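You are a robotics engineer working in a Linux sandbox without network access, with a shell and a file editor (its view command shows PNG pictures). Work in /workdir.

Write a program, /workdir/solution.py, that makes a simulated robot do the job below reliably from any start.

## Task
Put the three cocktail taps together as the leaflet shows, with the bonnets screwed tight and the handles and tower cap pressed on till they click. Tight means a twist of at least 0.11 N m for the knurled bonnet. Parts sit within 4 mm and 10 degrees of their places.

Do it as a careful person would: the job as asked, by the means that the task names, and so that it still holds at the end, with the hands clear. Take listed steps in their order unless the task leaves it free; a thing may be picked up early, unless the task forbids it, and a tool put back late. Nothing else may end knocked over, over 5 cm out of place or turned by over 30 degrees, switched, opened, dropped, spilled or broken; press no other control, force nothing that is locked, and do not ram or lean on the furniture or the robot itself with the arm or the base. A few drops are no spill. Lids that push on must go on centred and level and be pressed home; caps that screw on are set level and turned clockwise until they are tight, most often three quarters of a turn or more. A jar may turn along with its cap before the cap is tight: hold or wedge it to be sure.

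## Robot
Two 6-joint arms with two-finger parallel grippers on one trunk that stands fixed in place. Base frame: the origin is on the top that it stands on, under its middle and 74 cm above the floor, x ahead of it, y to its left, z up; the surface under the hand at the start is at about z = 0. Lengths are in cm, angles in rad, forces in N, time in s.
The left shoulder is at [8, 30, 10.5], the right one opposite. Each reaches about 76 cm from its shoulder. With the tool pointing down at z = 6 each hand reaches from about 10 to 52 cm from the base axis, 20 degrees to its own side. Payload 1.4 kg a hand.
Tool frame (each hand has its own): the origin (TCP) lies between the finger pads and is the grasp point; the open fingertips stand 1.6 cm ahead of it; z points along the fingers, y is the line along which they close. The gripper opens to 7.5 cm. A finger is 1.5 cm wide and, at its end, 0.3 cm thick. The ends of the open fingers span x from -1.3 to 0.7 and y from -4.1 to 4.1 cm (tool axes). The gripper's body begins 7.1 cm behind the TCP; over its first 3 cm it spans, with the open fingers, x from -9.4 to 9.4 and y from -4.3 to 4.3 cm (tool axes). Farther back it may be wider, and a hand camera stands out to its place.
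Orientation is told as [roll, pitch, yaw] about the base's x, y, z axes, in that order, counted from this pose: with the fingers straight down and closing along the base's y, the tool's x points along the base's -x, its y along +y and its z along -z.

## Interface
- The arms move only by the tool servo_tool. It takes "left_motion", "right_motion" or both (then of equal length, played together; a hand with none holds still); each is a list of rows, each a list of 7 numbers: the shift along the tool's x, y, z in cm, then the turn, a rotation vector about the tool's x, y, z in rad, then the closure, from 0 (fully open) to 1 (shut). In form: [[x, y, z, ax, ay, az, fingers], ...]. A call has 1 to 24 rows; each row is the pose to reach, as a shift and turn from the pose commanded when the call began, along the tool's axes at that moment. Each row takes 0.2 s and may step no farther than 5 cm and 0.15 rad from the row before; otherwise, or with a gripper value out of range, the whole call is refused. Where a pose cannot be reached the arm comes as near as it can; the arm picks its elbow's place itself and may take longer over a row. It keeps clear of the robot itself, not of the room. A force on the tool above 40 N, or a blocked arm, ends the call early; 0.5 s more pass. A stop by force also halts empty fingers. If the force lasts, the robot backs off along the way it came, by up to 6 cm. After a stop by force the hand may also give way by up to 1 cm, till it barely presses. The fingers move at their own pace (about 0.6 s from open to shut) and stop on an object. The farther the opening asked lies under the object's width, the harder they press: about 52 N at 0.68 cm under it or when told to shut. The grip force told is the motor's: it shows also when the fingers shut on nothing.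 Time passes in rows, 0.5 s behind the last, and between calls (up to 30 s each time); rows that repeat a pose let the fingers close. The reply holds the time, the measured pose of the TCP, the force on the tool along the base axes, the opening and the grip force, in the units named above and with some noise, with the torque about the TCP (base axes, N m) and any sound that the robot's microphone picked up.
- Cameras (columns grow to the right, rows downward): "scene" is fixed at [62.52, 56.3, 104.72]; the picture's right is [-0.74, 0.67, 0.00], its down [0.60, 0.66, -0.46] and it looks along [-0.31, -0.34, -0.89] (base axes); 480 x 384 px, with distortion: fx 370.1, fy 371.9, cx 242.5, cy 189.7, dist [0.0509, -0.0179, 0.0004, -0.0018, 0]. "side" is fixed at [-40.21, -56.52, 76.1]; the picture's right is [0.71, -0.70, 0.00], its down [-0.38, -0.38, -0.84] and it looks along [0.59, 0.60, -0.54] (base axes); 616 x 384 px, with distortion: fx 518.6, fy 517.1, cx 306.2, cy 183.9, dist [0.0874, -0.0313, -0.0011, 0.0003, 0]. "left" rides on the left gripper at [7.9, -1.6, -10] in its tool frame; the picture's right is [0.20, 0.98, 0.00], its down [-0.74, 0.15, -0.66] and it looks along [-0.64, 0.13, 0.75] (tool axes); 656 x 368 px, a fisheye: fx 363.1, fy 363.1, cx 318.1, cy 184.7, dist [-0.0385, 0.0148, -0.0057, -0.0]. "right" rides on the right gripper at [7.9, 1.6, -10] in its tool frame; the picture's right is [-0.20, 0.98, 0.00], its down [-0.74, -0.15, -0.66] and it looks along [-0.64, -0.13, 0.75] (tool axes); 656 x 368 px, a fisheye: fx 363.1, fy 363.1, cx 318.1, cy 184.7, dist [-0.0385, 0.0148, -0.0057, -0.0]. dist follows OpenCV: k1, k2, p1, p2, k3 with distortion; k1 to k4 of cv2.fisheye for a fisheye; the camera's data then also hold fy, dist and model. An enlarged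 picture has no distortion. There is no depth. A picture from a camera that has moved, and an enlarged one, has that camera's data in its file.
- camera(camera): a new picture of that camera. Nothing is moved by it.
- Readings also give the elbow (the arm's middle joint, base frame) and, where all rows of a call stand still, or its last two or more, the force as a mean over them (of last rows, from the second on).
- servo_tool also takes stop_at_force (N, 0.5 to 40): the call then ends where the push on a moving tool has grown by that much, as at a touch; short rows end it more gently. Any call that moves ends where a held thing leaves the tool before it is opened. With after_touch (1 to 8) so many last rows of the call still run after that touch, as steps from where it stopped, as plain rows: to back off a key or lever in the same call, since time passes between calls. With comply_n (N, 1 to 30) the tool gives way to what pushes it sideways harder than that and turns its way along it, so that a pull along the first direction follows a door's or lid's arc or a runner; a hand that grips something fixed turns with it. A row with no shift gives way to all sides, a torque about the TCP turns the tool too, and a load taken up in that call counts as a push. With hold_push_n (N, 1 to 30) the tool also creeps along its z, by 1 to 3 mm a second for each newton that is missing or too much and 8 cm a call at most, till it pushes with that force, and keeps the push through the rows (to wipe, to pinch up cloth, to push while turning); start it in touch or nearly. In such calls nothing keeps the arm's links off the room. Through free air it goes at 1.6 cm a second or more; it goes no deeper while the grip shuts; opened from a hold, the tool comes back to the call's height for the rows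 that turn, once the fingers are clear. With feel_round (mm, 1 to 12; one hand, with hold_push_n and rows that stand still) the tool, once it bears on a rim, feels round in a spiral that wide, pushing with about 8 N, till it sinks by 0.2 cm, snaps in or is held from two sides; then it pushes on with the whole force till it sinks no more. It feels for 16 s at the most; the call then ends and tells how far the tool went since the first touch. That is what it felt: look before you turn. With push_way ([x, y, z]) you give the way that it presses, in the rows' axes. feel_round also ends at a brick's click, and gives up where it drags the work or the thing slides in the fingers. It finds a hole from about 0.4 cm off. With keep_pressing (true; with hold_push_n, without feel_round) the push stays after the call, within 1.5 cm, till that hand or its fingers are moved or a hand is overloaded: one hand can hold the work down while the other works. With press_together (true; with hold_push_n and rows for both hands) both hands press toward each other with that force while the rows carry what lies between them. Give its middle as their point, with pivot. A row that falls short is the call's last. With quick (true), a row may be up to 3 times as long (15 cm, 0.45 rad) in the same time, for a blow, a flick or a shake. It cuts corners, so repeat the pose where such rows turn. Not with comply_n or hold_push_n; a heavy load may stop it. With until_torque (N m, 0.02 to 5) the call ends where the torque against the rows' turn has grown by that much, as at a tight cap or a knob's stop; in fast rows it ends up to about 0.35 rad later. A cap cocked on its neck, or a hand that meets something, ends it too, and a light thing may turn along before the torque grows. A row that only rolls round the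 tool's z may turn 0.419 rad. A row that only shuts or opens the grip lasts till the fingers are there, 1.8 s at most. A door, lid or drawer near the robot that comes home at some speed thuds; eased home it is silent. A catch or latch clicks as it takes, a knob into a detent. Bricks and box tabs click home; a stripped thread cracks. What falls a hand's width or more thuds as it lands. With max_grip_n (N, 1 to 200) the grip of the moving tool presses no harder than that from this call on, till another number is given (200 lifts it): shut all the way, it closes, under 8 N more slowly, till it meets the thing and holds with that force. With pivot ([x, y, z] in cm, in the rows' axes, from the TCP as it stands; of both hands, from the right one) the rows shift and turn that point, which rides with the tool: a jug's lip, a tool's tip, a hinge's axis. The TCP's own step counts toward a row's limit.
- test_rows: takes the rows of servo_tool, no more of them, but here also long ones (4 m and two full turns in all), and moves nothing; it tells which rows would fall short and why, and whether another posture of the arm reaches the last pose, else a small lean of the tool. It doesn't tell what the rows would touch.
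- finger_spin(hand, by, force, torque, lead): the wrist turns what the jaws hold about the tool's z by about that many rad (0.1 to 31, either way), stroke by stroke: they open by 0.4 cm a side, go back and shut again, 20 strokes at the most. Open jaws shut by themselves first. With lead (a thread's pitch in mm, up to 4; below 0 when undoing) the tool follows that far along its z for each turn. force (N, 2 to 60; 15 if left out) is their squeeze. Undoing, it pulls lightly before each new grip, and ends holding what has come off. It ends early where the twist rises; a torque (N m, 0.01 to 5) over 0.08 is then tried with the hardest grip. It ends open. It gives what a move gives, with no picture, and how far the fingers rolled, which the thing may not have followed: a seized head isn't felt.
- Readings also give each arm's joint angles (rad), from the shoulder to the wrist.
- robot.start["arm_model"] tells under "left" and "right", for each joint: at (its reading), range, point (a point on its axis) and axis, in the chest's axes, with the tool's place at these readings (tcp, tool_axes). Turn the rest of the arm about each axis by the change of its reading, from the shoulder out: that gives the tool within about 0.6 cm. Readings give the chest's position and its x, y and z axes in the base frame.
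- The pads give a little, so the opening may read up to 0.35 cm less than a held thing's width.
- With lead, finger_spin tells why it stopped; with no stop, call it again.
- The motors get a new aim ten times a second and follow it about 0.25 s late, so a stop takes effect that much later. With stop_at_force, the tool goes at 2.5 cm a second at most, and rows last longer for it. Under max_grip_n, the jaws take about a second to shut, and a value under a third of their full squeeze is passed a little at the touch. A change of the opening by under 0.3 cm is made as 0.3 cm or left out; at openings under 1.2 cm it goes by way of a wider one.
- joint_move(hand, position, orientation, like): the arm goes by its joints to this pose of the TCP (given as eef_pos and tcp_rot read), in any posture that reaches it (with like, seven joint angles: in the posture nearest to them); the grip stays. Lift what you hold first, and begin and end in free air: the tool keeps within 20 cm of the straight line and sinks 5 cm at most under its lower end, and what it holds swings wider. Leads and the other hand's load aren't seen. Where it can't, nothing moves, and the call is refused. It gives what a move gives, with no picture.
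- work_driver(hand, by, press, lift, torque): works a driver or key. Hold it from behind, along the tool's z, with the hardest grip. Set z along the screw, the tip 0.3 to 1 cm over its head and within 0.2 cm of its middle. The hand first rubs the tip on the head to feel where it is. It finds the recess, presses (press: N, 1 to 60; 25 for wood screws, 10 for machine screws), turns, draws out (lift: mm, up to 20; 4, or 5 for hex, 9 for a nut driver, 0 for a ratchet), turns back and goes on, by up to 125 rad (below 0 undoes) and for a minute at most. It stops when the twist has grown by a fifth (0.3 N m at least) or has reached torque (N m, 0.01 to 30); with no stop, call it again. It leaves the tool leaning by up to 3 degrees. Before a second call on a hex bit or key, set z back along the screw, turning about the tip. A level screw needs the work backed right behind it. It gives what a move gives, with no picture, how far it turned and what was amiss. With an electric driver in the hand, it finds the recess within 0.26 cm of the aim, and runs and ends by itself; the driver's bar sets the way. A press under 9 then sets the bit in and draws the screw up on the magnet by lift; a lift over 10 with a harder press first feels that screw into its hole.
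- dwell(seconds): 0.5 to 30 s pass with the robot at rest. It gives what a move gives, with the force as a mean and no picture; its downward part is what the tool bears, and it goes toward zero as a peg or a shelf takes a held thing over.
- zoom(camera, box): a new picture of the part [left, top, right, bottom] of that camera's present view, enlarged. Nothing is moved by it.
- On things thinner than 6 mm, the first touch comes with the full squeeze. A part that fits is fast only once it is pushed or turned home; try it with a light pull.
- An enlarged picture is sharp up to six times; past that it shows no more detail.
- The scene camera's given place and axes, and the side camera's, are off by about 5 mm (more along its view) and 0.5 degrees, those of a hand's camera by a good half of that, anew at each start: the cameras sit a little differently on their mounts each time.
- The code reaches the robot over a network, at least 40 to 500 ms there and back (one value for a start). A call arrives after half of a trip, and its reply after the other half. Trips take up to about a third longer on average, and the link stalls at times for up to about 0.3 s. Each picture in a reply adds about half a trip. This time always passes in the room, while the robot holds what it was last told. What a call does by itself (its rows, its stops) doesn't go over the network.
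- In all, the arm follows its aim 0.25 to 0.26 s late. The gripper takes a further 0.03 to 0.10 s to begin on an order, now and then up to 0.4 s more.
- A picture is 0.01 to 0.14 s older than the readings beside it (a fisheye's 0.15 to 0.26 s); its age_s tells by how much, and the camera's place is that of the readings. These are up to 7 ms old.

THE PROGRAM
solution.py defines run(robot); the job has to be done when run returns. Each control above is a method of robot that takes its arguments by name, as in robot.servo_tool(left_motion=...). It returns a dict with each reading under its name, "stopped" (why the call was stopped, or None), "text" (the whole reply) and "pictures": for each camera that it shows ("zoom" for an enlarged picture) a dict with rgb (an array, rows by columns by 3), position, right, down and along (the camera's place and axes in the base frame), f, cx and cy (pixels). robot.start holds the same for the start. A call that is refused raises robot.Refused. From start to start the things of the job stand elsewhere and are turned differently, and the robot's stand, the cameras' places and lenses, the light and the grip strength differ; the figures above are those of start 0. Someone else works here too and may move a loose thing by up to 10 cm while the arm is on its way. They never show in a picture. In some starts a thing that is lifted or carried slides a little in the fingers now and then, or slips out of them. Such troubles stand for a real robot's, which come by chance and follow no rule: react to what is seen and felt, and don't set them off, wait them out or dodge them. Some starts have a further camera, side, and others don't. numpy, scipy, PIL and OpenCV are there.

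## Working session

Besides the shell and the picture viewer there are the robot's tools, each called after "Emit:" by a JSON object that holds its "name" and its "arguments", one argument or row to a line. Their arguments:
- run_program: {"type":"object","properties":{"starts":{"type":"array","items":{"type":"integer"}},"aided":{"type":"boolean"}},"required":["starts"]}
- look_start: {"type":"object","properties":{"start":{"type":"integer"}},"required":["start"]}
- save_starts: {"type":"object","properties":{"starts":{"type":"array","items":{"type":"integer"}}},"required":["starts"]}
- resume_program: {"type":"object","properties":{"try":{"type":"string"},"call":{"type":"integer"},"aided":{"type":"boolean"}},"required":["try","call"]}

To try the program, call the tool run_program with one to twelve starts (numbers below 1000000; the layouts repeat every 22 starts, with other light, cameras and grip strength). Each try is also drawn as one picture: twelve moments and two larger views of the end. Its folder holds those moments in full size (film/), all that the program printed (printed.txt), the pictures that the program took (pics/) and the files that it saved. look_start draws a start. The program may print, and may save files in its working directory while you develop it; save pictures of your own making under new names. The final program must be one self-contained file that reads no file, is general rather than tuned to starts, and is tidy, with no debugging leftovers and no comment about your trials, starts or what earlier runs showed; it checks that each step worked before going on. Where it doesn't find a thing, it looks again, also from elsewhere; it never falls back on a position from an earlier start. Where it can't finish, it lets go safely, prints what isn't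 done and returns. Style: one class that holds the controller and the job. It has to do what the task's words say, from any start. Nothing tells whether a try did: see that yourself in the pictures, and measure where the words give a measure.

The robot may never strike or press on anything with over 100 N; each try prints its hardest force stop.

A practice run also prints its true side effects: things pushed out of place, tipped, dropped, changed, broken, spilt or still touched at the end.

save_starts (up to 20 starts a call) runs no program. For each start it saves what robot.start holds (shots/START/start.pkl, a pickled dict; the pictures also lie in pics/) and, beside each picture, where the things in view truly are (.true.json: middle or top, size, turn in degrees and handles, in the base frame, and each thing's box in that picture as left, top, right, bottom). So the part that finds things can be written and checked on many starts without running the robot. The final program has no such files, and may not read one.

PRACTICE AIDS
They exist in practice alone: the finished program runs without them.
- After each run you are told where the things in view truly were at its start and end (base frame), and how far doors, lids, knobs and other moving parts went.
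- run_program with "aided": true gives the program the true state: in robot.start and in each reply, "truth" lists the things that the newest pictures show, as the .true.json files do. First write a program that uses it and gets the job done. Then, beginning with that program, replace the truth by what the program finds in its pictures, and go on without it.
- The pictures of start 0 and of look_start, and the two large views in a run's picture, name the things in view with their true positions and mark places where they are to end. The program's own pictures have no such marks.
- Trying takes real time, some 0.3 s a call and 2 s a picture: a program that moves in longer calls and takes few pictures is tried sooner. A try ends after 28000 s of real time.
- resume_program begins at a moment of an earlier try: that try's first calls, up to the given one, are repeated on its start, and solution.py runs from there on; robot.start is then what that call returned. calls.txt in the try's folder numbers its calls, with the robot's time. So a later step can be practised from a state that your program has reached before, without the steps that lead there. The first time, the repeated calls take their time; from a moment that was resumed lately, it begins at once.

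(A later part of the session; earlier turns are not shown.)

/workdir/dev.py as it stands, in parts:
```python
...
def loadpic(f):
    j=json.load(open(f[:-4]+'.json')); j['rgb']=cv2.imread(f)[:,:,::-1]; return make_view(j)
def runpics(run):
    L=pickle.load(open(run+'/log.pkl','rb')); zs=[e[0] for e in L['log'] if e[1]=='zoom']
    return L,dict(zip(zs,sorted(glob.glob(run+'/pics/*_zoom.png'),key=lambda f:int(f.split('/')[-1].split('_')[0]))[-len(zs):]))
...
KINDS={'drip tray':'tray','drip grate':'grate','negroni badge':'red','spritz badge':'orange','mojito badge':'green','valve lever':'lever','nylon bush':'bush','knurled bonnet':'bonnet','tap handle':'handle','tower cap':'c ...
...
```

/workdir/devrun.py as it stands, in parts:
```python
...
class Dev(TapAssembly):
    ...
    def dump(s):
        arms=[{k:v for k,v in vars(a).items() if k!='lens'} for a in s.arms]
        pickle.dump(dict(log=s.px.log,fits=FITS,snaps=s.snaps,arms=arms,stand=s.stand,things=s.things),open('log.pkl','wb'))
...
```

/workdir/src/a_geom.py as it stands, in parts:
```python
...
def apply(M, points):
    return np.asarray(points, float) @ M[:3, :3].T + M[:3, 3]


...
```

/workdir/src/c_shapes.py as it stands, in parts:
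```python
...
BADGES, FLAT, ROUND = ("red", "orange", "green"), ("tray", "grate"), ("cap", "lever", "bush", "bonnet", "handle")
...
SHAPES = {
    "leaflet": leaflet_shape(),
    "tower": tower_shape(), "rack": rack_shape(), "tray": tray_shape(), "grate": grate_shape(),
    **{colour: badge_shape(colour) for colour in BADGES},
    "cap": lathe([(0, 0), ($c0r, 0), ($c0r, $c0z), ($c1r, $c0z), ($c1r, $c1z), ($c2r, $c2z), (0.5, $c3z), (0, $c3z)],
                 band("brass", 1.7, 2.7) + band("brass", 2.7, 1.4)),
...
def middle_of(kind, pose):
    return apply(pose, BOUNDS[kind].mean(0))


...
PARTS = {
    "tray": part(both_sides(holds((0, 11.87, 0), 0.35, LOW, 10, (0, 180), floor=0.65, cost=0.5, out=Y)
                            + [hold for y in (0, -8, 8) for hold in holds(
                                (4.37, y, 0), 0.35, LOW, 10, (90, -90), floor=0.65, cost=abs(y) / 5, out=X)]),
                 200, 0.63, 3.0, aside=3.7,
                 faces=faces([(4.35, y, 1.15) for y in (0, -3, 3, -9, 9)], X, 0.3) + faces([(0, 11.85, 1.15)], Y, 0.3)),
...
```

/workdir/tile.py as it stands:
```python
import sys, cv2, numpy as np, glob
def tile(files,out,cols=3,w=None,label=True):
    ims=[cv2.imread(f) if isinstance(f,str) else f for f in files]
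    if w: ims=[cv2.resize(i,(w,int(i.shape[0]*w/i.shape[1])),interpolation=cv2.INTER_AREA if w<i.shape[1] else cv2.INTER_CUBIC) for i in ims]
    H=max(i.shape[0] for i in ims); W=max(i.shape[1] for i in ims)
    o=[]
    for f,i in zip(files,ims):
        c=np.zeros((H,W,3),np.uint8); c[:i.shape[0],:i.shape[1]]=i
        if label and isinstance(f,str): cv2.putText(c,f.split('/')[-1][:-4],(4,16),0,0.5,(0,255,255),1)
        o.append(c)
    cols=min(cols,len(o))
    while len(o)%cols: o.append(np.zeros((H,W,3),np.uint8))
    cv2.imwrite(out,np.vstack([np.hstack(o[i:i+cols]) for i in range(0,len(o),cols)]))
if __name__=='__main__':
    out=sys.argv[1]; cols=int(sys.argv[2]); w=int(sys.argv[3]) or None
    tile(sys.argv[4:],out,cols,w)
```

```bash
cd /workdir; grep -E "DROP|SETBACK|FOUND|SHOVE|shoved|fetch|FAILED" runs/040_start92/log.txt | cut -c1-170 | sed 's/  */ /g'
```

```text
[77 141s] fetch tray left tilt 10.0 w 0.35 [1. 0. 0.]
[87 185s] DROP tray 10 [-12.01 24.24 7.8 ]
[88 187s] SETBACK the tray slipped out of the fingers true [25.5, 36.4, 2.0] [0.0, 4.0] -143.0 4
[97 207s] FOUND tray 17 [25.69 36.8 1.85] tilt 2.51 true [25.5, 36.4, 2.0] [0.0, 4.0] -143.0 4
[97 207s] fetch tray left tilt 10.0 w 0.35 [-1. -0. -0.]
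[124 275s] SETBACK something is in the left hand's way true [24.4, 12.3, 2.4] [1.3, 3.5] 95.0 0
[157 366s] fetch grate left tilt 40.0 w 1.05 [-0. -1. -0.]
[169 417s] DROP grate 8 [-1.19 35.39 5.53]
[170 419s] SETBACK the grate slipped out of the fingers true [38.6, 47.0, 1.6] [0.0, 3.2] -54.0 0
[178 440s] FOUND grate 21 [38.84 47.13 1.46] tilt 0.62 true [38.6, 47.0, 1.6] [0.0, 3.2] -54.0 0
[178 440s] fetch grate left tilt 40.0 w 1.05 [-0. -1. -0.]
[261 637s] fetch cap left tilt 25.0 w 5.4 [0. 0. 0.]
[272 666s] DROP cap 9 [ 2.92 7.5 21.61]
[273 669s] SETBACK the cap slipped out of the fingers true [71.6, 25.1, 1.5] [-0.2, 3.2] -37.0 175
[274 670s] SETBACK a pose is out of the left arm's reach true [71.6, 25.1, 1.5] [-0.2, 3.2] -37.0 175
[294 728s] FOUND cap 71 [71.56 25.17 1.01] tilt 174.87 true [71.6, 25.1, 1.5] [-0.2, 3.2] -37.0 175
[294 728s] SHOVE cap [31.97 14.71 2.45]
[294 728s] SETBACK no arm can carry the cap to its place true [71.6, 25.1, 1.5] [-0.2, 3.2] -37.0 175
[297 735s] FOUND cap 12 [71.65 25.39 1.04] tilt 175.79 true [71.6, 25.1, 1.5] [-0.2, 3.2] -37.0 175
[297 735s] SETBACK no hand's camera gets to face the cap true [71.6, 25.1, 1.5] [-0.2, 3.2] -37.0 175
[297 735s] SHOVE cap [32.08 14.95 2.48]
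[297 735s] SETBACK no arm can carry the cap to its place true [71.6, 25.1, 1.5] [-0.2, 3.2] -37.0 175
[388 979s] NOTFOUND cap 321 [71.65 25.39 1.04] tilt 175.79 true [71.6, 25.1, 1.5] [-0.2, 3.2] -37.0 175
[388 979s] SETBACK the cap was not found true [71.6, 25.1, 1.5] [-0.2, 3.2] -37.0 175
[388 979s] SETBACK the cap could not be mounted true [71.6, 25.1, 1.5] [-0.2, 3.2] -37.0 175
[388 979s] FAILED cap
[390 997s] fetch red right tilt 45.0 w 5.0 [0. 0. 0.]
[399 1018s] DROP red 9 [ -1.87 -13.63 21.5 ]
[400 1022s] SETBACK the red slipped out of the fingers true [36.3, -4.5, 0.8] [-0.4, 1.9] -137.0 83
[408 1048s] FOUND red 29 [36.17 -4.57 0.92] tilt 82.32 true [36.3, -4.5, 0.8] [-0.4, 1.9] -137.0 83
[408 1048s] fetch red left tilt 72.77 w 5.0 [0. 0. 0.]
[436 1125s] FOUND red 21 [38.67 47.95 0.34] tilt 89.72 true [38.6, 47.7, 0.4] [0.0, 0.8] -89.0 90
[436 1125s] fetch red left tilt 60.0 w 5.0 [0. 0. 0.]
[445 1144s] SETBACK the red slipped out of the fingers true [39.3, 47.5, 0.4] [0.0, 0.8] -90.0 90
[453 1168s] FOUND red 23 [39.47 45.52 0.28] tilt 89.38 true [39.4, 45.2, 0.4] [0.0, 0.8] -87.0 90
[453 1168s] fetch red left tilt 64.34 w 5.0 [0. 0. 0.]
[477 1220s] FOUND red 21 [38.81 47.66 0.37] tilt 89.39 true [38.7, 47.6, 0.4] [0.0, 0.8] -92.0 90
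[477 1220s] fetch red left tilt 72.77 w 5.0 [0. 0. 0.]
[500 1268s] fetch orange right tilt 60.0 w 5.0 [0. 0. 0.]
[510 1294s] DROP orange 5 [ -0.27 -29.96 11.3 ]
[511 1297s] SETBACK the orange slipped out of the fingers true [37.9, -22.8, 4.7] [1.4, 7.9] -87.0 0
[525 1344s] FOUND orange 54 [ 37.9 -22.89 4.83] tilt 1.19 true [37.9, -22.8, 4.7] [1.4, 7.9] -87.0 0
[525 1344s] fetch orange right tilt 45.0 w 5.0 [0. 0. 0.]
[548 1392s] fetch orange left tilt 35.0 w 5.0 [0. 0. 0.]
[559 1415s] SETBACK a pose is out of the left arm's reach true [34.7, 2.7, 21.9] [18.6, 25.2] -90.0 4
[560 1419s] SETBACK the left arm stopped on its way: stopped in row 5 (left hand): the force on the tool passed its limit at 53 N (the readings are from after the stop); 
[573 1437s] fetch green left tilt 35.0 w 5.0 [0. 0. 0.]
[581 1457s] DROP green 4 [ -1.09 -18.38 15.19]
[582 1461s] SETBACK the green slipped out of the fingers true [41.0, -7.8, 1.1] [-0.2, 2.4] -20.0 103
[583 1462s] SETBACK a pose is out of the left arm's reach true [41.0, -7.8, 1.1] [-0.2, 2.4] -20.0 103
[590 1495s] FOUND green 37 [41.02 -8.03 1.2 ] tilt 103.13 true [41.0, -7.8, 1.1] [-0.2, 2.4] -20.0 103
[590 1495s] fetch green right tilt 100.0 w 5.0 [0. 0. 0.]
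[598 1514s] SETBACK the green slipped out of the fingers true [41.2, -7.7, 1.1] [-0.2, 2.4] -19.0 103
[599 1516s] SETBACK a pose is out of the right arm's reach true [41.2, -7.7, 1.1] [-0.2, 2.4] -19.0 103
[605 1542s] FOUND green 33 [41.21 -7.87 1.21] tilt 103.18 true [41.2, -7.7, 1.1] [-0.2, 2.4] -19.0 103
[605 1542s] fetch green left tilt 80.0 w 5.0 [0. 0. 0.]
[616 1569s] SETBACK the fingers closed on 0.0 cm, not on 5.0 cm true [42.9, -8.4, 1.3] [-0.3, 2.8] -11.0 105
[625 1603s] FOUND green 35 [45.38 -9.65 1.47] tilt 108.44 true [45.3, -9.2, 1.4] [-0.3, 3.2] -28.0 108
[625 1603s] fetch green right tilt 110.0 w 5.0 [0. 0. 0.]
[649 1664s] FOUND green 22 [ 31.92 -39.38 0.7 ] tilt 89.55 true [32.2, -39.0, 0.4] [0.0, 0.8] -180.0 90
[649 1664s] fetch green right tilt 90.0 w 5.0 [0. 0. 0.]
[660 1690s] SETBACK the green slipped out of the fingers true [63.8, -36.7, 0.6] [0.1, 1.1] 5.0 89
[660 1690s] SETBACK the green could not be mounted true [63.8, -36.7, 0.6] [0.1, 1.1] 5.0 89
[660 1690s] FAILED green
[663 1697s] fetch lever left tilt 25.0 w 0.8 [0. 0. 0.]
[673 1722s] DROP lever 4 [ -9.7 -17.95 10.6 ]
[674 1724s] SETBACK the lever slipped out of the fingers true [32.9, -10.5, 3.7] [1.4, 6.0] -85.0 0
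[688 1766s] FOUND lever 39 [ 32.98 -10.64 3.71] tilt 0.42 true [32.9, -10.5, 3.7] [1.4, 6.0] -85.0 0
[688 1766s] fetch lever left tilt 25.0 w 0.8 [0. 0. 0.]
[713 1814s] fetch bush left tilt 25.0 w 1.9 [0. 0. 0.]
[722 1840s] DROP bush 8 [-15.6 -13.18 19.23]
[723 1843s] SETBACK the bush slipped out of the fingers true [24.9, -6.0, 1.5] [1.0, 2.0] -89.0 0
[748 1906s] FOUND bush 67 [24.81 -6. 1.66] tilt 0.67 true [24.9, -6.0, 1.5] [1.0, 2.0] -89.0 0
[748 1906s] fetch bush left tilt 25.0 w 1.9 [0. 0. 0.]
[771 1955s] fetch bonnet left tilt 25.0 w 2.9 [0. 0. 0.]
[780 1980s] DROP bonnet 9 [-14.95 -6.2 20.87]
[781 1983s] SETBACK the bonnet slipped out of the fingers true [10.8, -2.1, 1.1] [0.0, 2.2] -101.0 0
[791 2011s] FOUND bonnet 28 [26.02 -1.07 2.63] tilt 88.93 true [10.8, -2.1, 1.1] [0.0, 2.2] -101.0 0
[791 2011s] fetch bonnet left tilt 30.0 w 2.9 [0. 0. 0.]
[874 2223s] fetch handle left tilt 40.0 w 2.36 [0. 0. 0.]
[884 2249s] DROP handle 8 [ 2.04 -8.25 19.1 ]
[885 2251s] SETBACK the handle slipped out of the fingers true [50.1, -2.8, 1.2] [-0.8, 3.1] -86.0 87
[894 2282s] FOUND handle 29 [50.25 -2.92 1.27] tilt 87.49 true [50.1, -2.8, 1.2] [-0.8, 3.1] -86.0 87
[894 2282s] fetch handle left tilt 50.0 w 2.36 [0. 0. 0.]
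[933 2365s] fetch lever right tilt 35.0 w 0.8 [0. 0. 0.]
[942 2387s] DROP lever 7 [ -6.23 -15.93 17.95]
[943 2389s] SETBACK the lever slipped out of the fingers true [35.0, -5.6, 0.6] [-0.4, 1.6] 9.0 94
[951 2411s] FOUND lever 20 [35.11 -5.67 0.51] tilt 95.64 true [35.0, -5.6, 0.6] [-0.4, 1.6] 9.0 94
[951 2411s] fetch lever right tilt 35.0 w 0.8 [0. 0. 0.]
[973 2457s] fetch lever right tilt 134.4 w 0.8 [0. 0. 0.]
[981 2487s] DROP lever 9 [ 0.91 -22.78 7.16]
[982 2489s] SETBACK the lever slipped out of the fingers true [40.3, -3.8, 0.6] [-0.5, 1.7] 99.0 94
[990 2511s] FOUND lever 21 [40.39 -3.9 0.48] tilt 95.24 true [40.3, -3.8, 0.6] [-0.5, 1.7] 99.0 94
[990 2511s] SHOVE lever [ -1.34 -14.58 0.69]
[998 2558s] shoved [ 1.64 -14.27 0.69] 5.93 56 true [40.4, -3.8, 0.6] [-0.5, 1.6] 99.0 94
[1009 2591s] FOUND lever 43 [40.57 -4.15 0.55] tilt 95.13 true [40.4, -3.8, 0.6] [-0.5, 1.6] 99.0 94
[1009 2591s] SHOVE lever [ -1.17 -14.84 0.76]
[1018 2624s] shoved [ -6.02 -18.37 0.76] 6.03 34 true [40.4, -3.8, 0.6] [-0.5, 1.6] 99.0 94
[1025 2644s] FOUND lever 23 [40.43 -3.87 0.54] tilt 95.8 true [40.4, -3.8, 0.6] [-0.5, 1.6] 99.0 94
[1025 2644s] SHOVE lever [ -1.3 -14.6 0.77]
[1033 2678s] shoved [ -6.1 -18.2 0.77] 6.9 35 true [40.4, -3.8, 0.6] [-0.5, 1.6] 99.0 94
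[1039 2696s] FOUND lever 22 [40.42 -4.01 0.26] tilt 94.61 true [40.4, -3.8, 0.6] [-0.5, 1.6] 99.0 94
[1039 2696s] SHOVE lever [ -1.32 -14.7 0.44]
[1039 2696s] SETBACK no arm can carry the lever to its place true [40.4, -3.8, 0.6] [-0.5, 1.6] 99.0 94
[1044 2724s] FOUND lever 25 [40.46 -3.97 0.52] tilt 95.16 true [40.4, -3.8, 0.6] [-0.5, 1.6] 99.0 94
[1044 2724s] SHOVE lever [ -1.28 -14.66 0.72]
[1053 2758s] shoved [ -6.12 -18.2 0.72] 6.12 35 true [40.4, -3.8, 0.6] [-0.5, 1.6] 99.0 94
[1060 2781s] FOUND lever 24 [40.38 -3.88 0.56] tilt 93.75 true [40.4, -3.8, 0.6] [-0.5, 1.6] 99.0 94
[1060 2781s] SHOVE lever [ -1.37 -14.55 0.71]
[1068 2816s] shoved [ -6.24 -18.05 0.71] 5.64 33 true [40.4, -3.8, 0.6] [-0.5, 1.6] 99.0 94
[1074 2833s] FOUND lever 19 [40.38 -3.99 0.38] tilt 94.15 true [40.4, -3.8, 0.6] [-0.5, 1.6] 99.0 94
[1074 2833s] SHOVE lever [ -1.36 -14.68 0.54]
[1084 2889s] shoved [ -6.21 -18.21 0.54] 6.01 61 true [37.5, -6.7, 0.6] [-0.4, 1.5] -120.0 94
[1101 2946s] FOUND lever 66 [37.64 -7.02 0.51] tilt 93.84 true [37.5, -6.7, 0.6] [-0.4, 1.5] -120.0 94
[1101 2946s] fetch lever right tilt 104.4 w 0.8 [0. 0. 0.]
[1125 2992s] fetch bush right tilt 35.0 w 1.9 [0. 0. 0.]
[1134 3019s] DROP bush 12 [-13.78 -3.42 24.84]
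[1135 3022s] SETBACK the bush slipped out of the fingers true [29.3, 18.3, 19.9] [19.4, 20.4] -101.0 0
[1144 3048s] FOUND bush 21 [39.69 4.96 1.77] tilt 89.28 true [39.4, 5.3, 1.5] [0.2, 2.7] -44.0 90
[1144 3048s] fetch bush right tilt 35.0 w 1.9 [0. 0. 0.]
[1168 3099s] SHOVE bush [-0.15 -5.85 1.76]
[1178 3154s] shoved [ 5.63 -4.24 1.76] 45.51 59 true [42.4, 7.4, 1.1] [0.6, 1.6] -147.0 180
[1186 3183s] FOUND bush 29 [42.52 7.15 1.43] tilt 0.16 true [42.4, 7.4, 1.1] [0.6, 1.6] -147.0 180
[1186 3183s] fetch bush right tilt 50.0 w 1.9 [0. 0. 0.]
[1196 3208s] DROP bush 9 [-0.51 -7.26 23.17]
[1197 3211s] SETBACK the bush slipped out of the fingers true [29.3, 10.5, 19.9] [19.4, 20.4] -15.0 0
[1215 3264s] FOUND bush 59 [30.84 0.12 4.05] tilt 58.38 true [47.1, 4.6, 0.9] [-0.4, 2.1] 38.0 90
[1215 3264s] SHOVE bush [ -9.06 -10.37 3.79]
[1218 3304s] SETBACK the bush is not where it was true [47.1, 4.6, 0.9] [-0.4, 2.1] 38.0 90
[1230 3345s] FOUND bush 46 [47.36 4.27 1.07] tilt 87.4 true [47.1, 4.6, 0.9] [-0.4, 2.1] 38.0 90
[1230 3345s] SHOVE bush [ 8.18 -6.55 1.05]
[1240 3399s] shoved [ 5.9 -12.1 1.05] 127.73 62 true [45.1, 1.7, 0.9] [-0.4, 2.1] 31.0 90
[1248 3423s] FOUND bush 24 [45.17 1.84 0.82] tilt 89.89 true [45.1, 1.7, 0.9] [-0.4, 2.1] 31.0 90
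[1248 3423s] SHOVE bush [ 5.43 -8.17 0.82]
[1257 3471s] shoved [ 5.51 -11.17 0.82] -58.52 56 true [46.1, -0.2, 0.9] [-0.4, 2.1] 34.0 90
[1263 3487s] FOUND bush 19 [46.21 -0.27 1. ] tilt 89.78 true [46.1, -0.2, 0.9] [-0.4, 2.1] 34.0 90
[1263 3487s] fetch bush right tilt 40.0 w 1.9 [0. 0. 0.]
[1287 3553s] fetch bonnet right tilt 35.0 w 2.9 [0. 0. 0.]
[1297 3584s] DROP bonnet 6 [-22.49 -7.34 14.29]
[1298 3587s] SETBACK the bonnet slipped out of the fingers true [15.4, 1.0, 1.1] [0.0, 2.2] -135.0 0
[1312 3629s] FOUND bonnet 47 [15.2 1.14 1.26] tilt 1.97 true [15.4, 1.0, 1.1] [0.0, 2.2] -135.0 0
[1312 3629s] fetch bonnet left tilt 25.0 w 2.9 [0. 0. 0.]
[1393 3844s] SHOVE bonnet [-13.46 -12.68 2.61]
[1399 3891s] SETBACK something is in the right hand's way true [29.3, 2.7, 19.7] [18.6, 20.8] -115.0 0
[1399 3891s] SHOVE bonnet [-14.84 -11.31 2.38]
[1399 3891s] SETBACK no arm can carry the bonnet to its place true [29.3, 2.7, 19.7] [18.6, 20.8] -115.0 0
[1427 4003s] FOUND bonnet 118 [21.6 1.57 1.89] tilt 92.03 true [29.3, 2.7, 19.7] [18.6, 20.8] -115.0 0
[1427 4003s] fetch bonnet right tilt 90.0 w 2.9 [0. 0. 0.]
[1430 4021s] SETBACK the bonnet is not where it was true [29.3, 2.7, 19.7] [18.6, 20.8] -115.0 0
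[1442 4061s] FOUND bonnet 47 [27.27 -2.04 4.41] tilt 87.51 true [29.3, 2.7, 19.7] [18.6, 20.8] -115.0 0
[1442 4061s] fetch bonnet left tilt 80.0 w 2.9 [0. 0. 0.]
[1446 4074s] SETBACK the bonnet is not where it was true [29.3, 2.7, 19.7] [18.6, 20.8] -115.0 0
[1453 4102s] FOUND bonnet 34 [24.79 -0.19 3.79] tilt 97.32 true [29.3, 2.7, 19.7] [18.6, 20.8] -115.0 0
[1453 4102s] fetch bonnet right tilt 50.0 w 2.9 [0. 0. 0.]
[1456 4123s] SETBACK the bonnet is not where it was true [29.3, 2.7, 19.7] [18.6, 20.8] -115.0 0
[1484 4219s] FOUND bonnet 116 [23.03 2.11 2.03] tilt 78.96 true [29.3, 2.7, 19.7] [18.6, 20.8] -115.0 0
[1484 4219s] SHOVE bonnet [-17.54 -8.41 1.82]
[1484 4219s] SETBACK no arm can carry the bonnet to its place true [29.3, 2.7, 19.7] [18.6, 20.8] -115.0 0
[1484 4219s] SETBACK the bonnet could not be mounted true [29.3, 2.7, 19.7] [18.6, 20.8] -115.0 0
[1484 4219s] FAILED bonnet
[1485 4253s] fetch handle right tilt 40.0 w 2.36 [0. 0. 0.]
[1494 4303s] DROP handle 8 [ 0.92 -19.23 18.04]
[1495 4305s] SETBACK the handle slipped out of the fingers true [51.0, -2.6, 1.1] [-0.8, 3.1] -90.0 87
[1503 4329s] FOUND handle 26 [44.42 -7.48 1.86] tilt 100.63 true [51.0, -2.6, 1.1] [-0.8, 3.1] -90.0 87
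[1503 4329s] fetch handle right tilt 106.6 w 2.36 [0. 0. 0.]
```

```bash
cd /workdir; cat show.py; ls runs/040_start88/film; python3 - <<'EOF'
import cv2,glob
a=[cv2.imread(sorted(glob.glob('/workdir/runs/040_start%d/film/*'%s))[-1]) for s in (88,92)]
print([x.shape for x in a], cv2.imread('/workdir/runs/040_start88/film.png').shape)
EOF
```

```text
import sys
from dev import *
def pics(run):
    L=pickle.load(open(run+'/log.pkl','rb')); zs=[e[0] for e in L['log'] if e[1]=='zoom']
    fs=sorted(glob.glob(run+'/pics/*_zoom.png'),key=lambda f:int(f.split('/')[-1].split('_')[0]))[-len(zs):]
    return L,dict(zip(zs,fs))
def load(f):
    j=json.load(open(f[:-4]+'.json')); j['rgb']=cv2.imread(f)[:,:,::-1]; v=make_view(j); return v
if __name__=='__main__':
    a=sys.argv[1:]; run=lastrun()
    if a and a[0].startswith('r'): run=glob.glob('/workdir/runs/%03d*'%int(a[0][1:]))[0] if '_' not in a[0] else '/workdir/runs/'+a[0][1:]; a=a[1:]
    cols=3; w=520; raw=False
    while a and a[0][0] in 'cwx':
        if a[0][0]=='c': cols=int(a[0][1:])
        elif a[0][0]=='w': w=int(a[0][1:])
        else: raw=True
        a=a[1:]
    L,P=pics(run); ims=[]; want=[]
    for x in a:
        if '-' in x: lo,hi=map(int,x.split('-')); want+=[n for n in P if lo<=n<=hi]
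        else: want.append(int(x))
    for n in (want or P):
        v=load(P[n]); k=w/max(v.size); im=cv2.resize((255*(cv2.imread(P[n])/255)**.75).astype(np.uint8),None,fx=k,fy=k,interpolation=cv2.INTER_AREA if k<1 else cv2.INTER_CUBIC); t=str(n)
        for F in L['fits']:
            if F['n']==n and not raw:
                v.pose=F['C']; v.screens=F['screens']; draw(F['s'],F['M'],v,im,k,spacing=7/k,col=(0,255,0) if F['match']>.6 else (0,0,255)); t+=' %s %.2f'%(F['who'][:7],F['match'])
        cv2.putText(im,t[:60],(4,16),0,.5,(0,255,255),1); ims.append(im)
    tile(ims,'/workdir/view/a.png',cols)
00_0s.png
01_70s.png
02_202s.png
03_442s.png
04_919s.png
05_1286s.png
06_1964s.png
07_2689s.png
08_3309s.png
09_3864s.png
10_4775s.png
11_5439s.png
[(400, 640, 3), (400, 640, 3)] (1000, 1280, 3)
```

View /workdir/runs/040_start88/film.png

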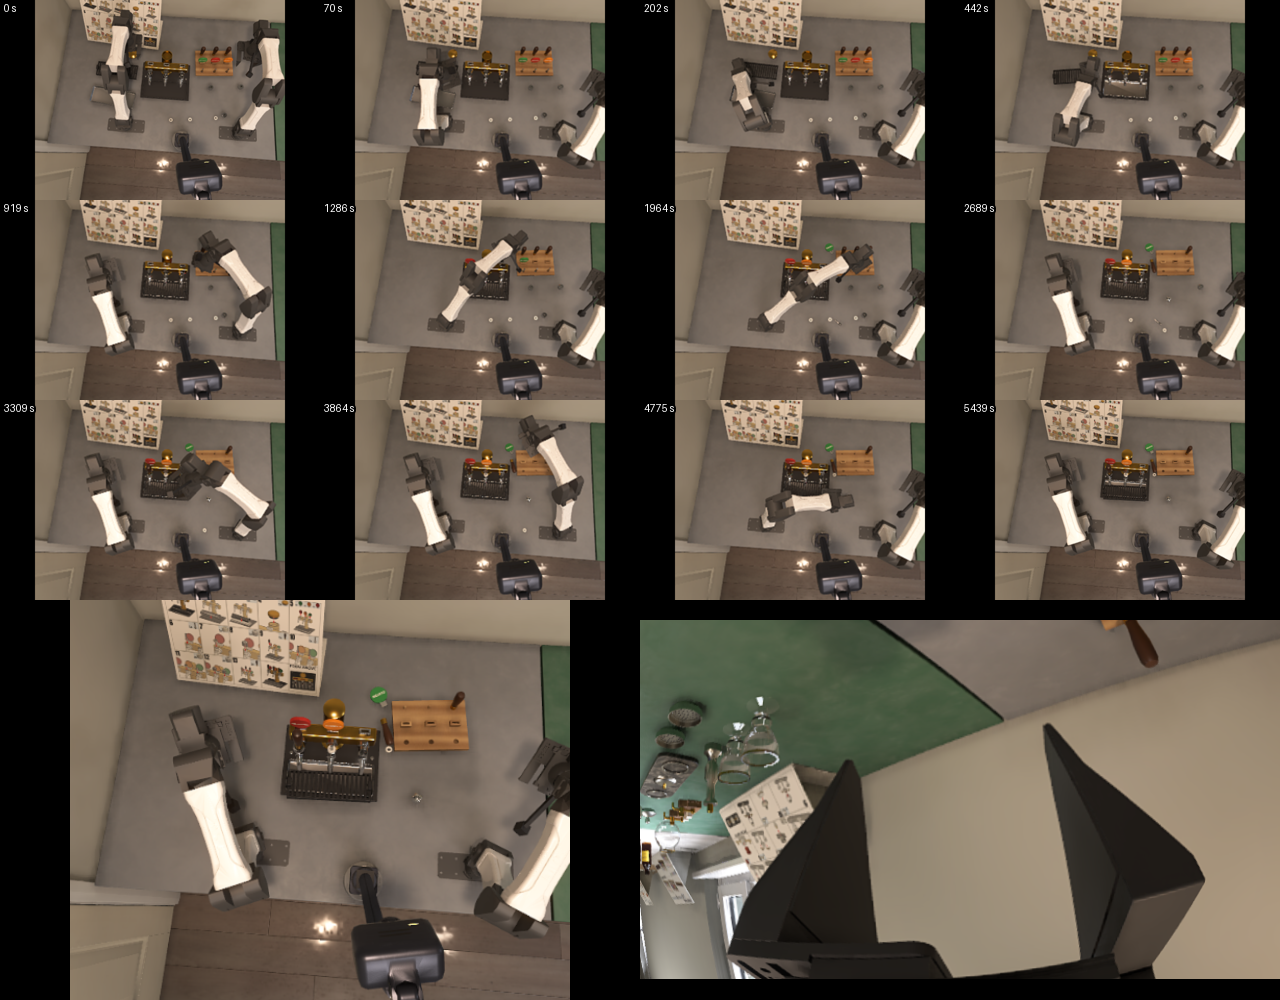

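```bash
cd /workdir; grep -E "INSPECT bonnet|SCAN" runs/040_start88/log.txt | sed 's/  */ /g; s/\[ /[/g' | awk '{n=substr($1,2)+0; if (n>687 && n<725 || n>1394 && n<1440) print}' | cut -c1-130; grep -E "INSPECT bonnet" runs/040_start88/log.txt | sed 's/  */ /g; s/\[ /[/g' | grep -E "at \[-1[4-7]\.[0-9]* -2[2-6]" | cut -c1-130 | tail -20
```

```text
[692 2200s] SCAN 692 left bonnet 3
[693 2200s] INSPECT bonnet left no match 0.49 paint 1.0 share 0.81 n 305 at [-9.38 -11.74 3.44] 0.11 tilt 27.15
[694 2200s] INSPECT bonnet left sure match 0.53 paint 1.0 share 0.76 n 233 at [-15.31 -12.8 2.01] 176.86 tilt 94.42
[696 2212s] INSPECT bonnet left no match 0.47 paint 1.0 share 0.99 n 367 at [-15.76 -12.29 2.35] 178.99 tilt 95.54
[698 2217s] SCAN 698 left bonnet 3
[699 2217s] INSPECT bonnet left sure match 0.62 paint 1.0 share 1.0 n 310 at [-14.43 -10.3 4.82] -90.32 tilt 91.84
[701 2228s] INSPECT bonnet left sure match 0.62 paint 1.0 share 1.0 n 340 at [-14.58 -10.3 5.15] -90.23 tilt 93.85
[704 2240s] INSPECT bonnet left sure match 0.54 paint 1.0 share 1.0 n 267 at [-15.34 -9.1 4.54] -89.81 tilt 91.7
[713 2262s] SCAN 713 left bonnet 3
[714 2262s] INSPECT bonnet left sure match 0.55 paint 1.0 share 0.96 n 327 at [-14.05 -10.1 4.1 ] 179.09 tilt 73.61
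[716 2275s] INSPECT bonnet left no match 0.46 paint 1.0 share 1.0 n 362 at [-15.01 -9.18 4.26] 176.15 tilt 75.17
[718 2282s] SCAN 718 left bonnet 3
[719 2282s] INSPECT bonnet left sure match 0.73 paint 1.0 share 0.94 n 218 at [-14.35 -9.63 3.78] -90.28 tilt 85.96
[721 2296s] INSPECT bonnet left sure match 0.67 paint 0.68 share 1.0 n 251 at [-15.08 -9.76 4.28] -90.62 tilt 90.22
[1399 4373s] SCAN 1399 right bonnet 3
[1400 4373s] INSPECT bonnet right no match 0.72 paint 0.07 share 0.69 n 196 at [-14.78 -10.64 2.45] -89.78 tilt 97.27
[1401 4373s] INSPECT bonnet right no match 0.6 paint 1.0 share 0.6 n 196 at [-9. -10.08 4.13] -89.87 tilt 90.42
[1402 4373s] INSPECT bonnet right no match 0.61 paint 0.99 share 0.7 n 214 at [-12.41 -10.61 2.04] -91.24 tilt 96.59
[1404 4388s] SCAN 1404 right bonnet 3
[1405 4388s] INSPECT bonnet right sure match 0.53 paint 0.62 share 1.0 n 209 at [-11.52 -14.11 3.32] 90.61 tilt 83.66
[1407 4403s] INSPECT bonnet right no match 0.4 paint 0.5 share 1.0 n 296 at [-11.82 -14.55 4.33] 89.13 tilt 79.29
[1409 4408s] SCAN 1409 right bonnet 3
[1410 4408s] INSPECT bonnet right sure match 0.67 paint 0.65 share 1.0 n 314 at [-14.69 1.53 4.42] 89.63 tilt 74.94
[1412 4421s] INSPECT bonnet right no match 0.27 paint 0.0 share 1.0 n 350 at [-15.44 1.37 4.35] 98.88 tilt 77.94
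[1414 4428s] SCAN 1414 right bonnet 3
[1415 4428s] INSPECT bonnet right no match 0.42 paint 1.0 share 1.27 n 307 at [-5.95 -12.26 4.27] 179.85 tilt 106.85
[1416 4428s] INSPECT bonnet right no match 0.3 paint 1.0 share 1.0 n 308 at [-5.92 -12.83 4.12] 167.94 tilt 95.42
[1417 4428s] INSPECT bonnet right no match 0.42 paint 0.0 share 1.0 n 294 at [-10.67 -13.82 5.11] 5.48 tilt 95.76
[1418 4428s] SCAN 1418 scene bonnet 3
[1419 4428s] INSPECT bonnet scene sure match 0.77 paint 1.0 share 0.82 n 75 at [-12.59 -12.07 4.38] 90.65 tilt 91.66
[1421 4452s] INSPECT bonnet right no match 0.34 paint 0.0 share 0.7 n 146 at [-13.88 -10.09 4.37] 119.73 tilt 97.21
[1422 4452s] SCAN 1422 side bonnet 3
[1423 4452s] INSPECT bonnet side sure match 0.73 paint 0.44 share 1.0 n 86 at [-12.18 -6.9 4.17] 88.21 tilt 92.63
[1425 4465s] INSPECT bonnet right no match 0.35 paint 0.0 share 1.0 n 200 at [-11.4 -5.23 5.08] 89.2 tilt 93.39
[1426 4465s] SCAN 1426 scene bonnet 3
[1427 4465s] INSPECT bonnet scene sure match 0.69 paint 0.0 share 0.95 n 77 at [-9.9 -9.92 4.35] -89.83 tilt 88.48
[1429 4480s] INSPECT bonnet right no match 0.42 paint 0.0 share 1.0 n 218 at [-9.21 -10.15 4.58] -100.19 tilt 84.34
[1430 4480s] SCAN 1430 side bonnet 3
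[1431 4480s] INSPECT bonnet side sure match 0.7 paint 0.0 share 1.0 n 88 at [-13.68 -4.98 4.47] 89.65 tilt 90.26
[1433 4494s] INSPECT bonnet right no match 0.37 paint 0.0 share 1.0 n 198 at [-15.55 -2.6 5.34] 88.65 tilt 89.41
[1435 4499s] SCAN 1435 right bonnet 3
[1436 4499s] INSPECT bonnet right sure match 0.64 paint 0.0 share 1.0 n 348 at [-9.81 -11.47 4.55] -0.46 tilt 93.02
[1438 4513s] INSPECT bonnet right no match 0.29 paint 0.0 share 0.94 n 255 at [-10.78 -10.86 4.46] 1.97 tilt 97.28
[1482 4664s] INSPECT bonnet right no match 0.37 paint 0.81 share 0.99 n 179 at [-15.11 -25.16 0.46] 1.4 tilt 24.79
```

```bash
cd /workdir; python3 show.py r040_start88 c4 w400 692 699 701 719 721 1404 1481 1482
```

```text
(no output)
```

View /workdir/view/a.png

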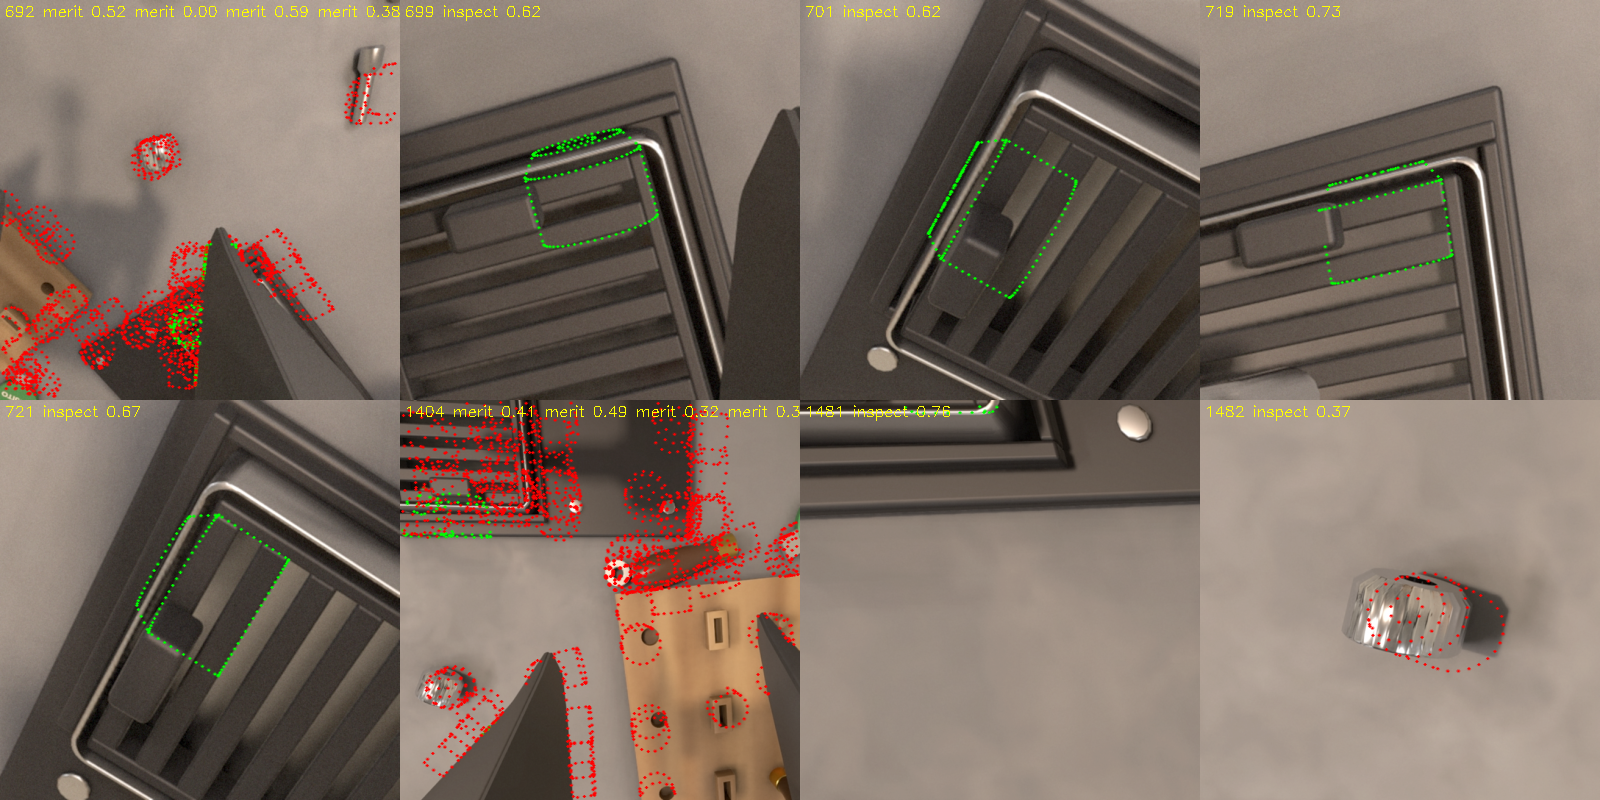

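```bash
cd /workdir; cat > fp0.py <<'EOF'
from dev import *
import os
def kind_of(s):
    for k,t in SHAPES.items():
        if len(t.solids)==len(s.solids) and all(a.shape==b.shape and np.allclose(a,b,atol=.02) for a,b in zip(t.solids,s.solids)) and (k not in BADGES or s.paint[0][0]==k): return k
def dataset(runs):
    out=[]
    for run in runs:
        L,P=runpics('/workdir/runs/'+run); T=[(e[0],e[3]['truth']) for e in L['log'] if e[3].get('truth')]; cams={e[0]:e[2]['camera'] for e in L['log'] if e[1]=='zoom'}
        start=min(e[0] for e in L['log'] if 'max_grip_n' in e[2])
        for F in L['fits']:
            if F['who']!='inspect' or F['n']<start: continue
            k=kind_of(F['s'])
            if k not in PARTS or k in FLAT: continue
            p=apply(inv(L['stand']),middle_of(k,F['M'])); near=[(norm(t['centre']-p),t) for n,ts in T if abs(n-F['n'])<3 for t in ts if KINDS.get(t['name'])==k]
            d,t=min(near,key=lambda x:x[0],default=(99,None))
            out.append(Record(run=run,n=F['n'],kind=k,M=F['M'],M0=F['M0'],C=F['C'],screens=F['screens'],match=F['match'],file=P[F['n']],d=d,true=t,cam=cams[F['n']]))
    return out
def view_of(e):
    v=loadpic(e.file); v.pose=e.C; v.screens=e.screens; return v
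if __name__=='__main__':
    D=dataset(['040_start88','040_start92']); pickle.dump(D,open('fp.pkl','wb'))
    for k in PARTS: print(k,sum(e.kind==k for e in D),sum(e.kind==k and e.d<1.5 for e in D))
EOF
OMP_NUM_THREADS=1 python3 fp0.py
python3 - <<'EOF'
import cv2,glob,numpy as np
from tile import tile
ims=[cv2.resize(cv2.imread(f'/workdir/shots/{s}/pics/000_scene.png' if glob.glob(f'/workdir/shots/{s}/pics/000_scene.png') else glob.glob(f'/workdir/shots/{s}/pics/*scene.png')[0]),(320,256)) for s in range(20)]
tile(ims,'/workdir/view/a.png',5)
EOF
```

```text
tray 0 0
grate 0 0
cap 63 11
lever 0 0
bush 212 36
bonnet 170 7
handle 0 0
red 26 26
orange 14 11
green 36 36
```

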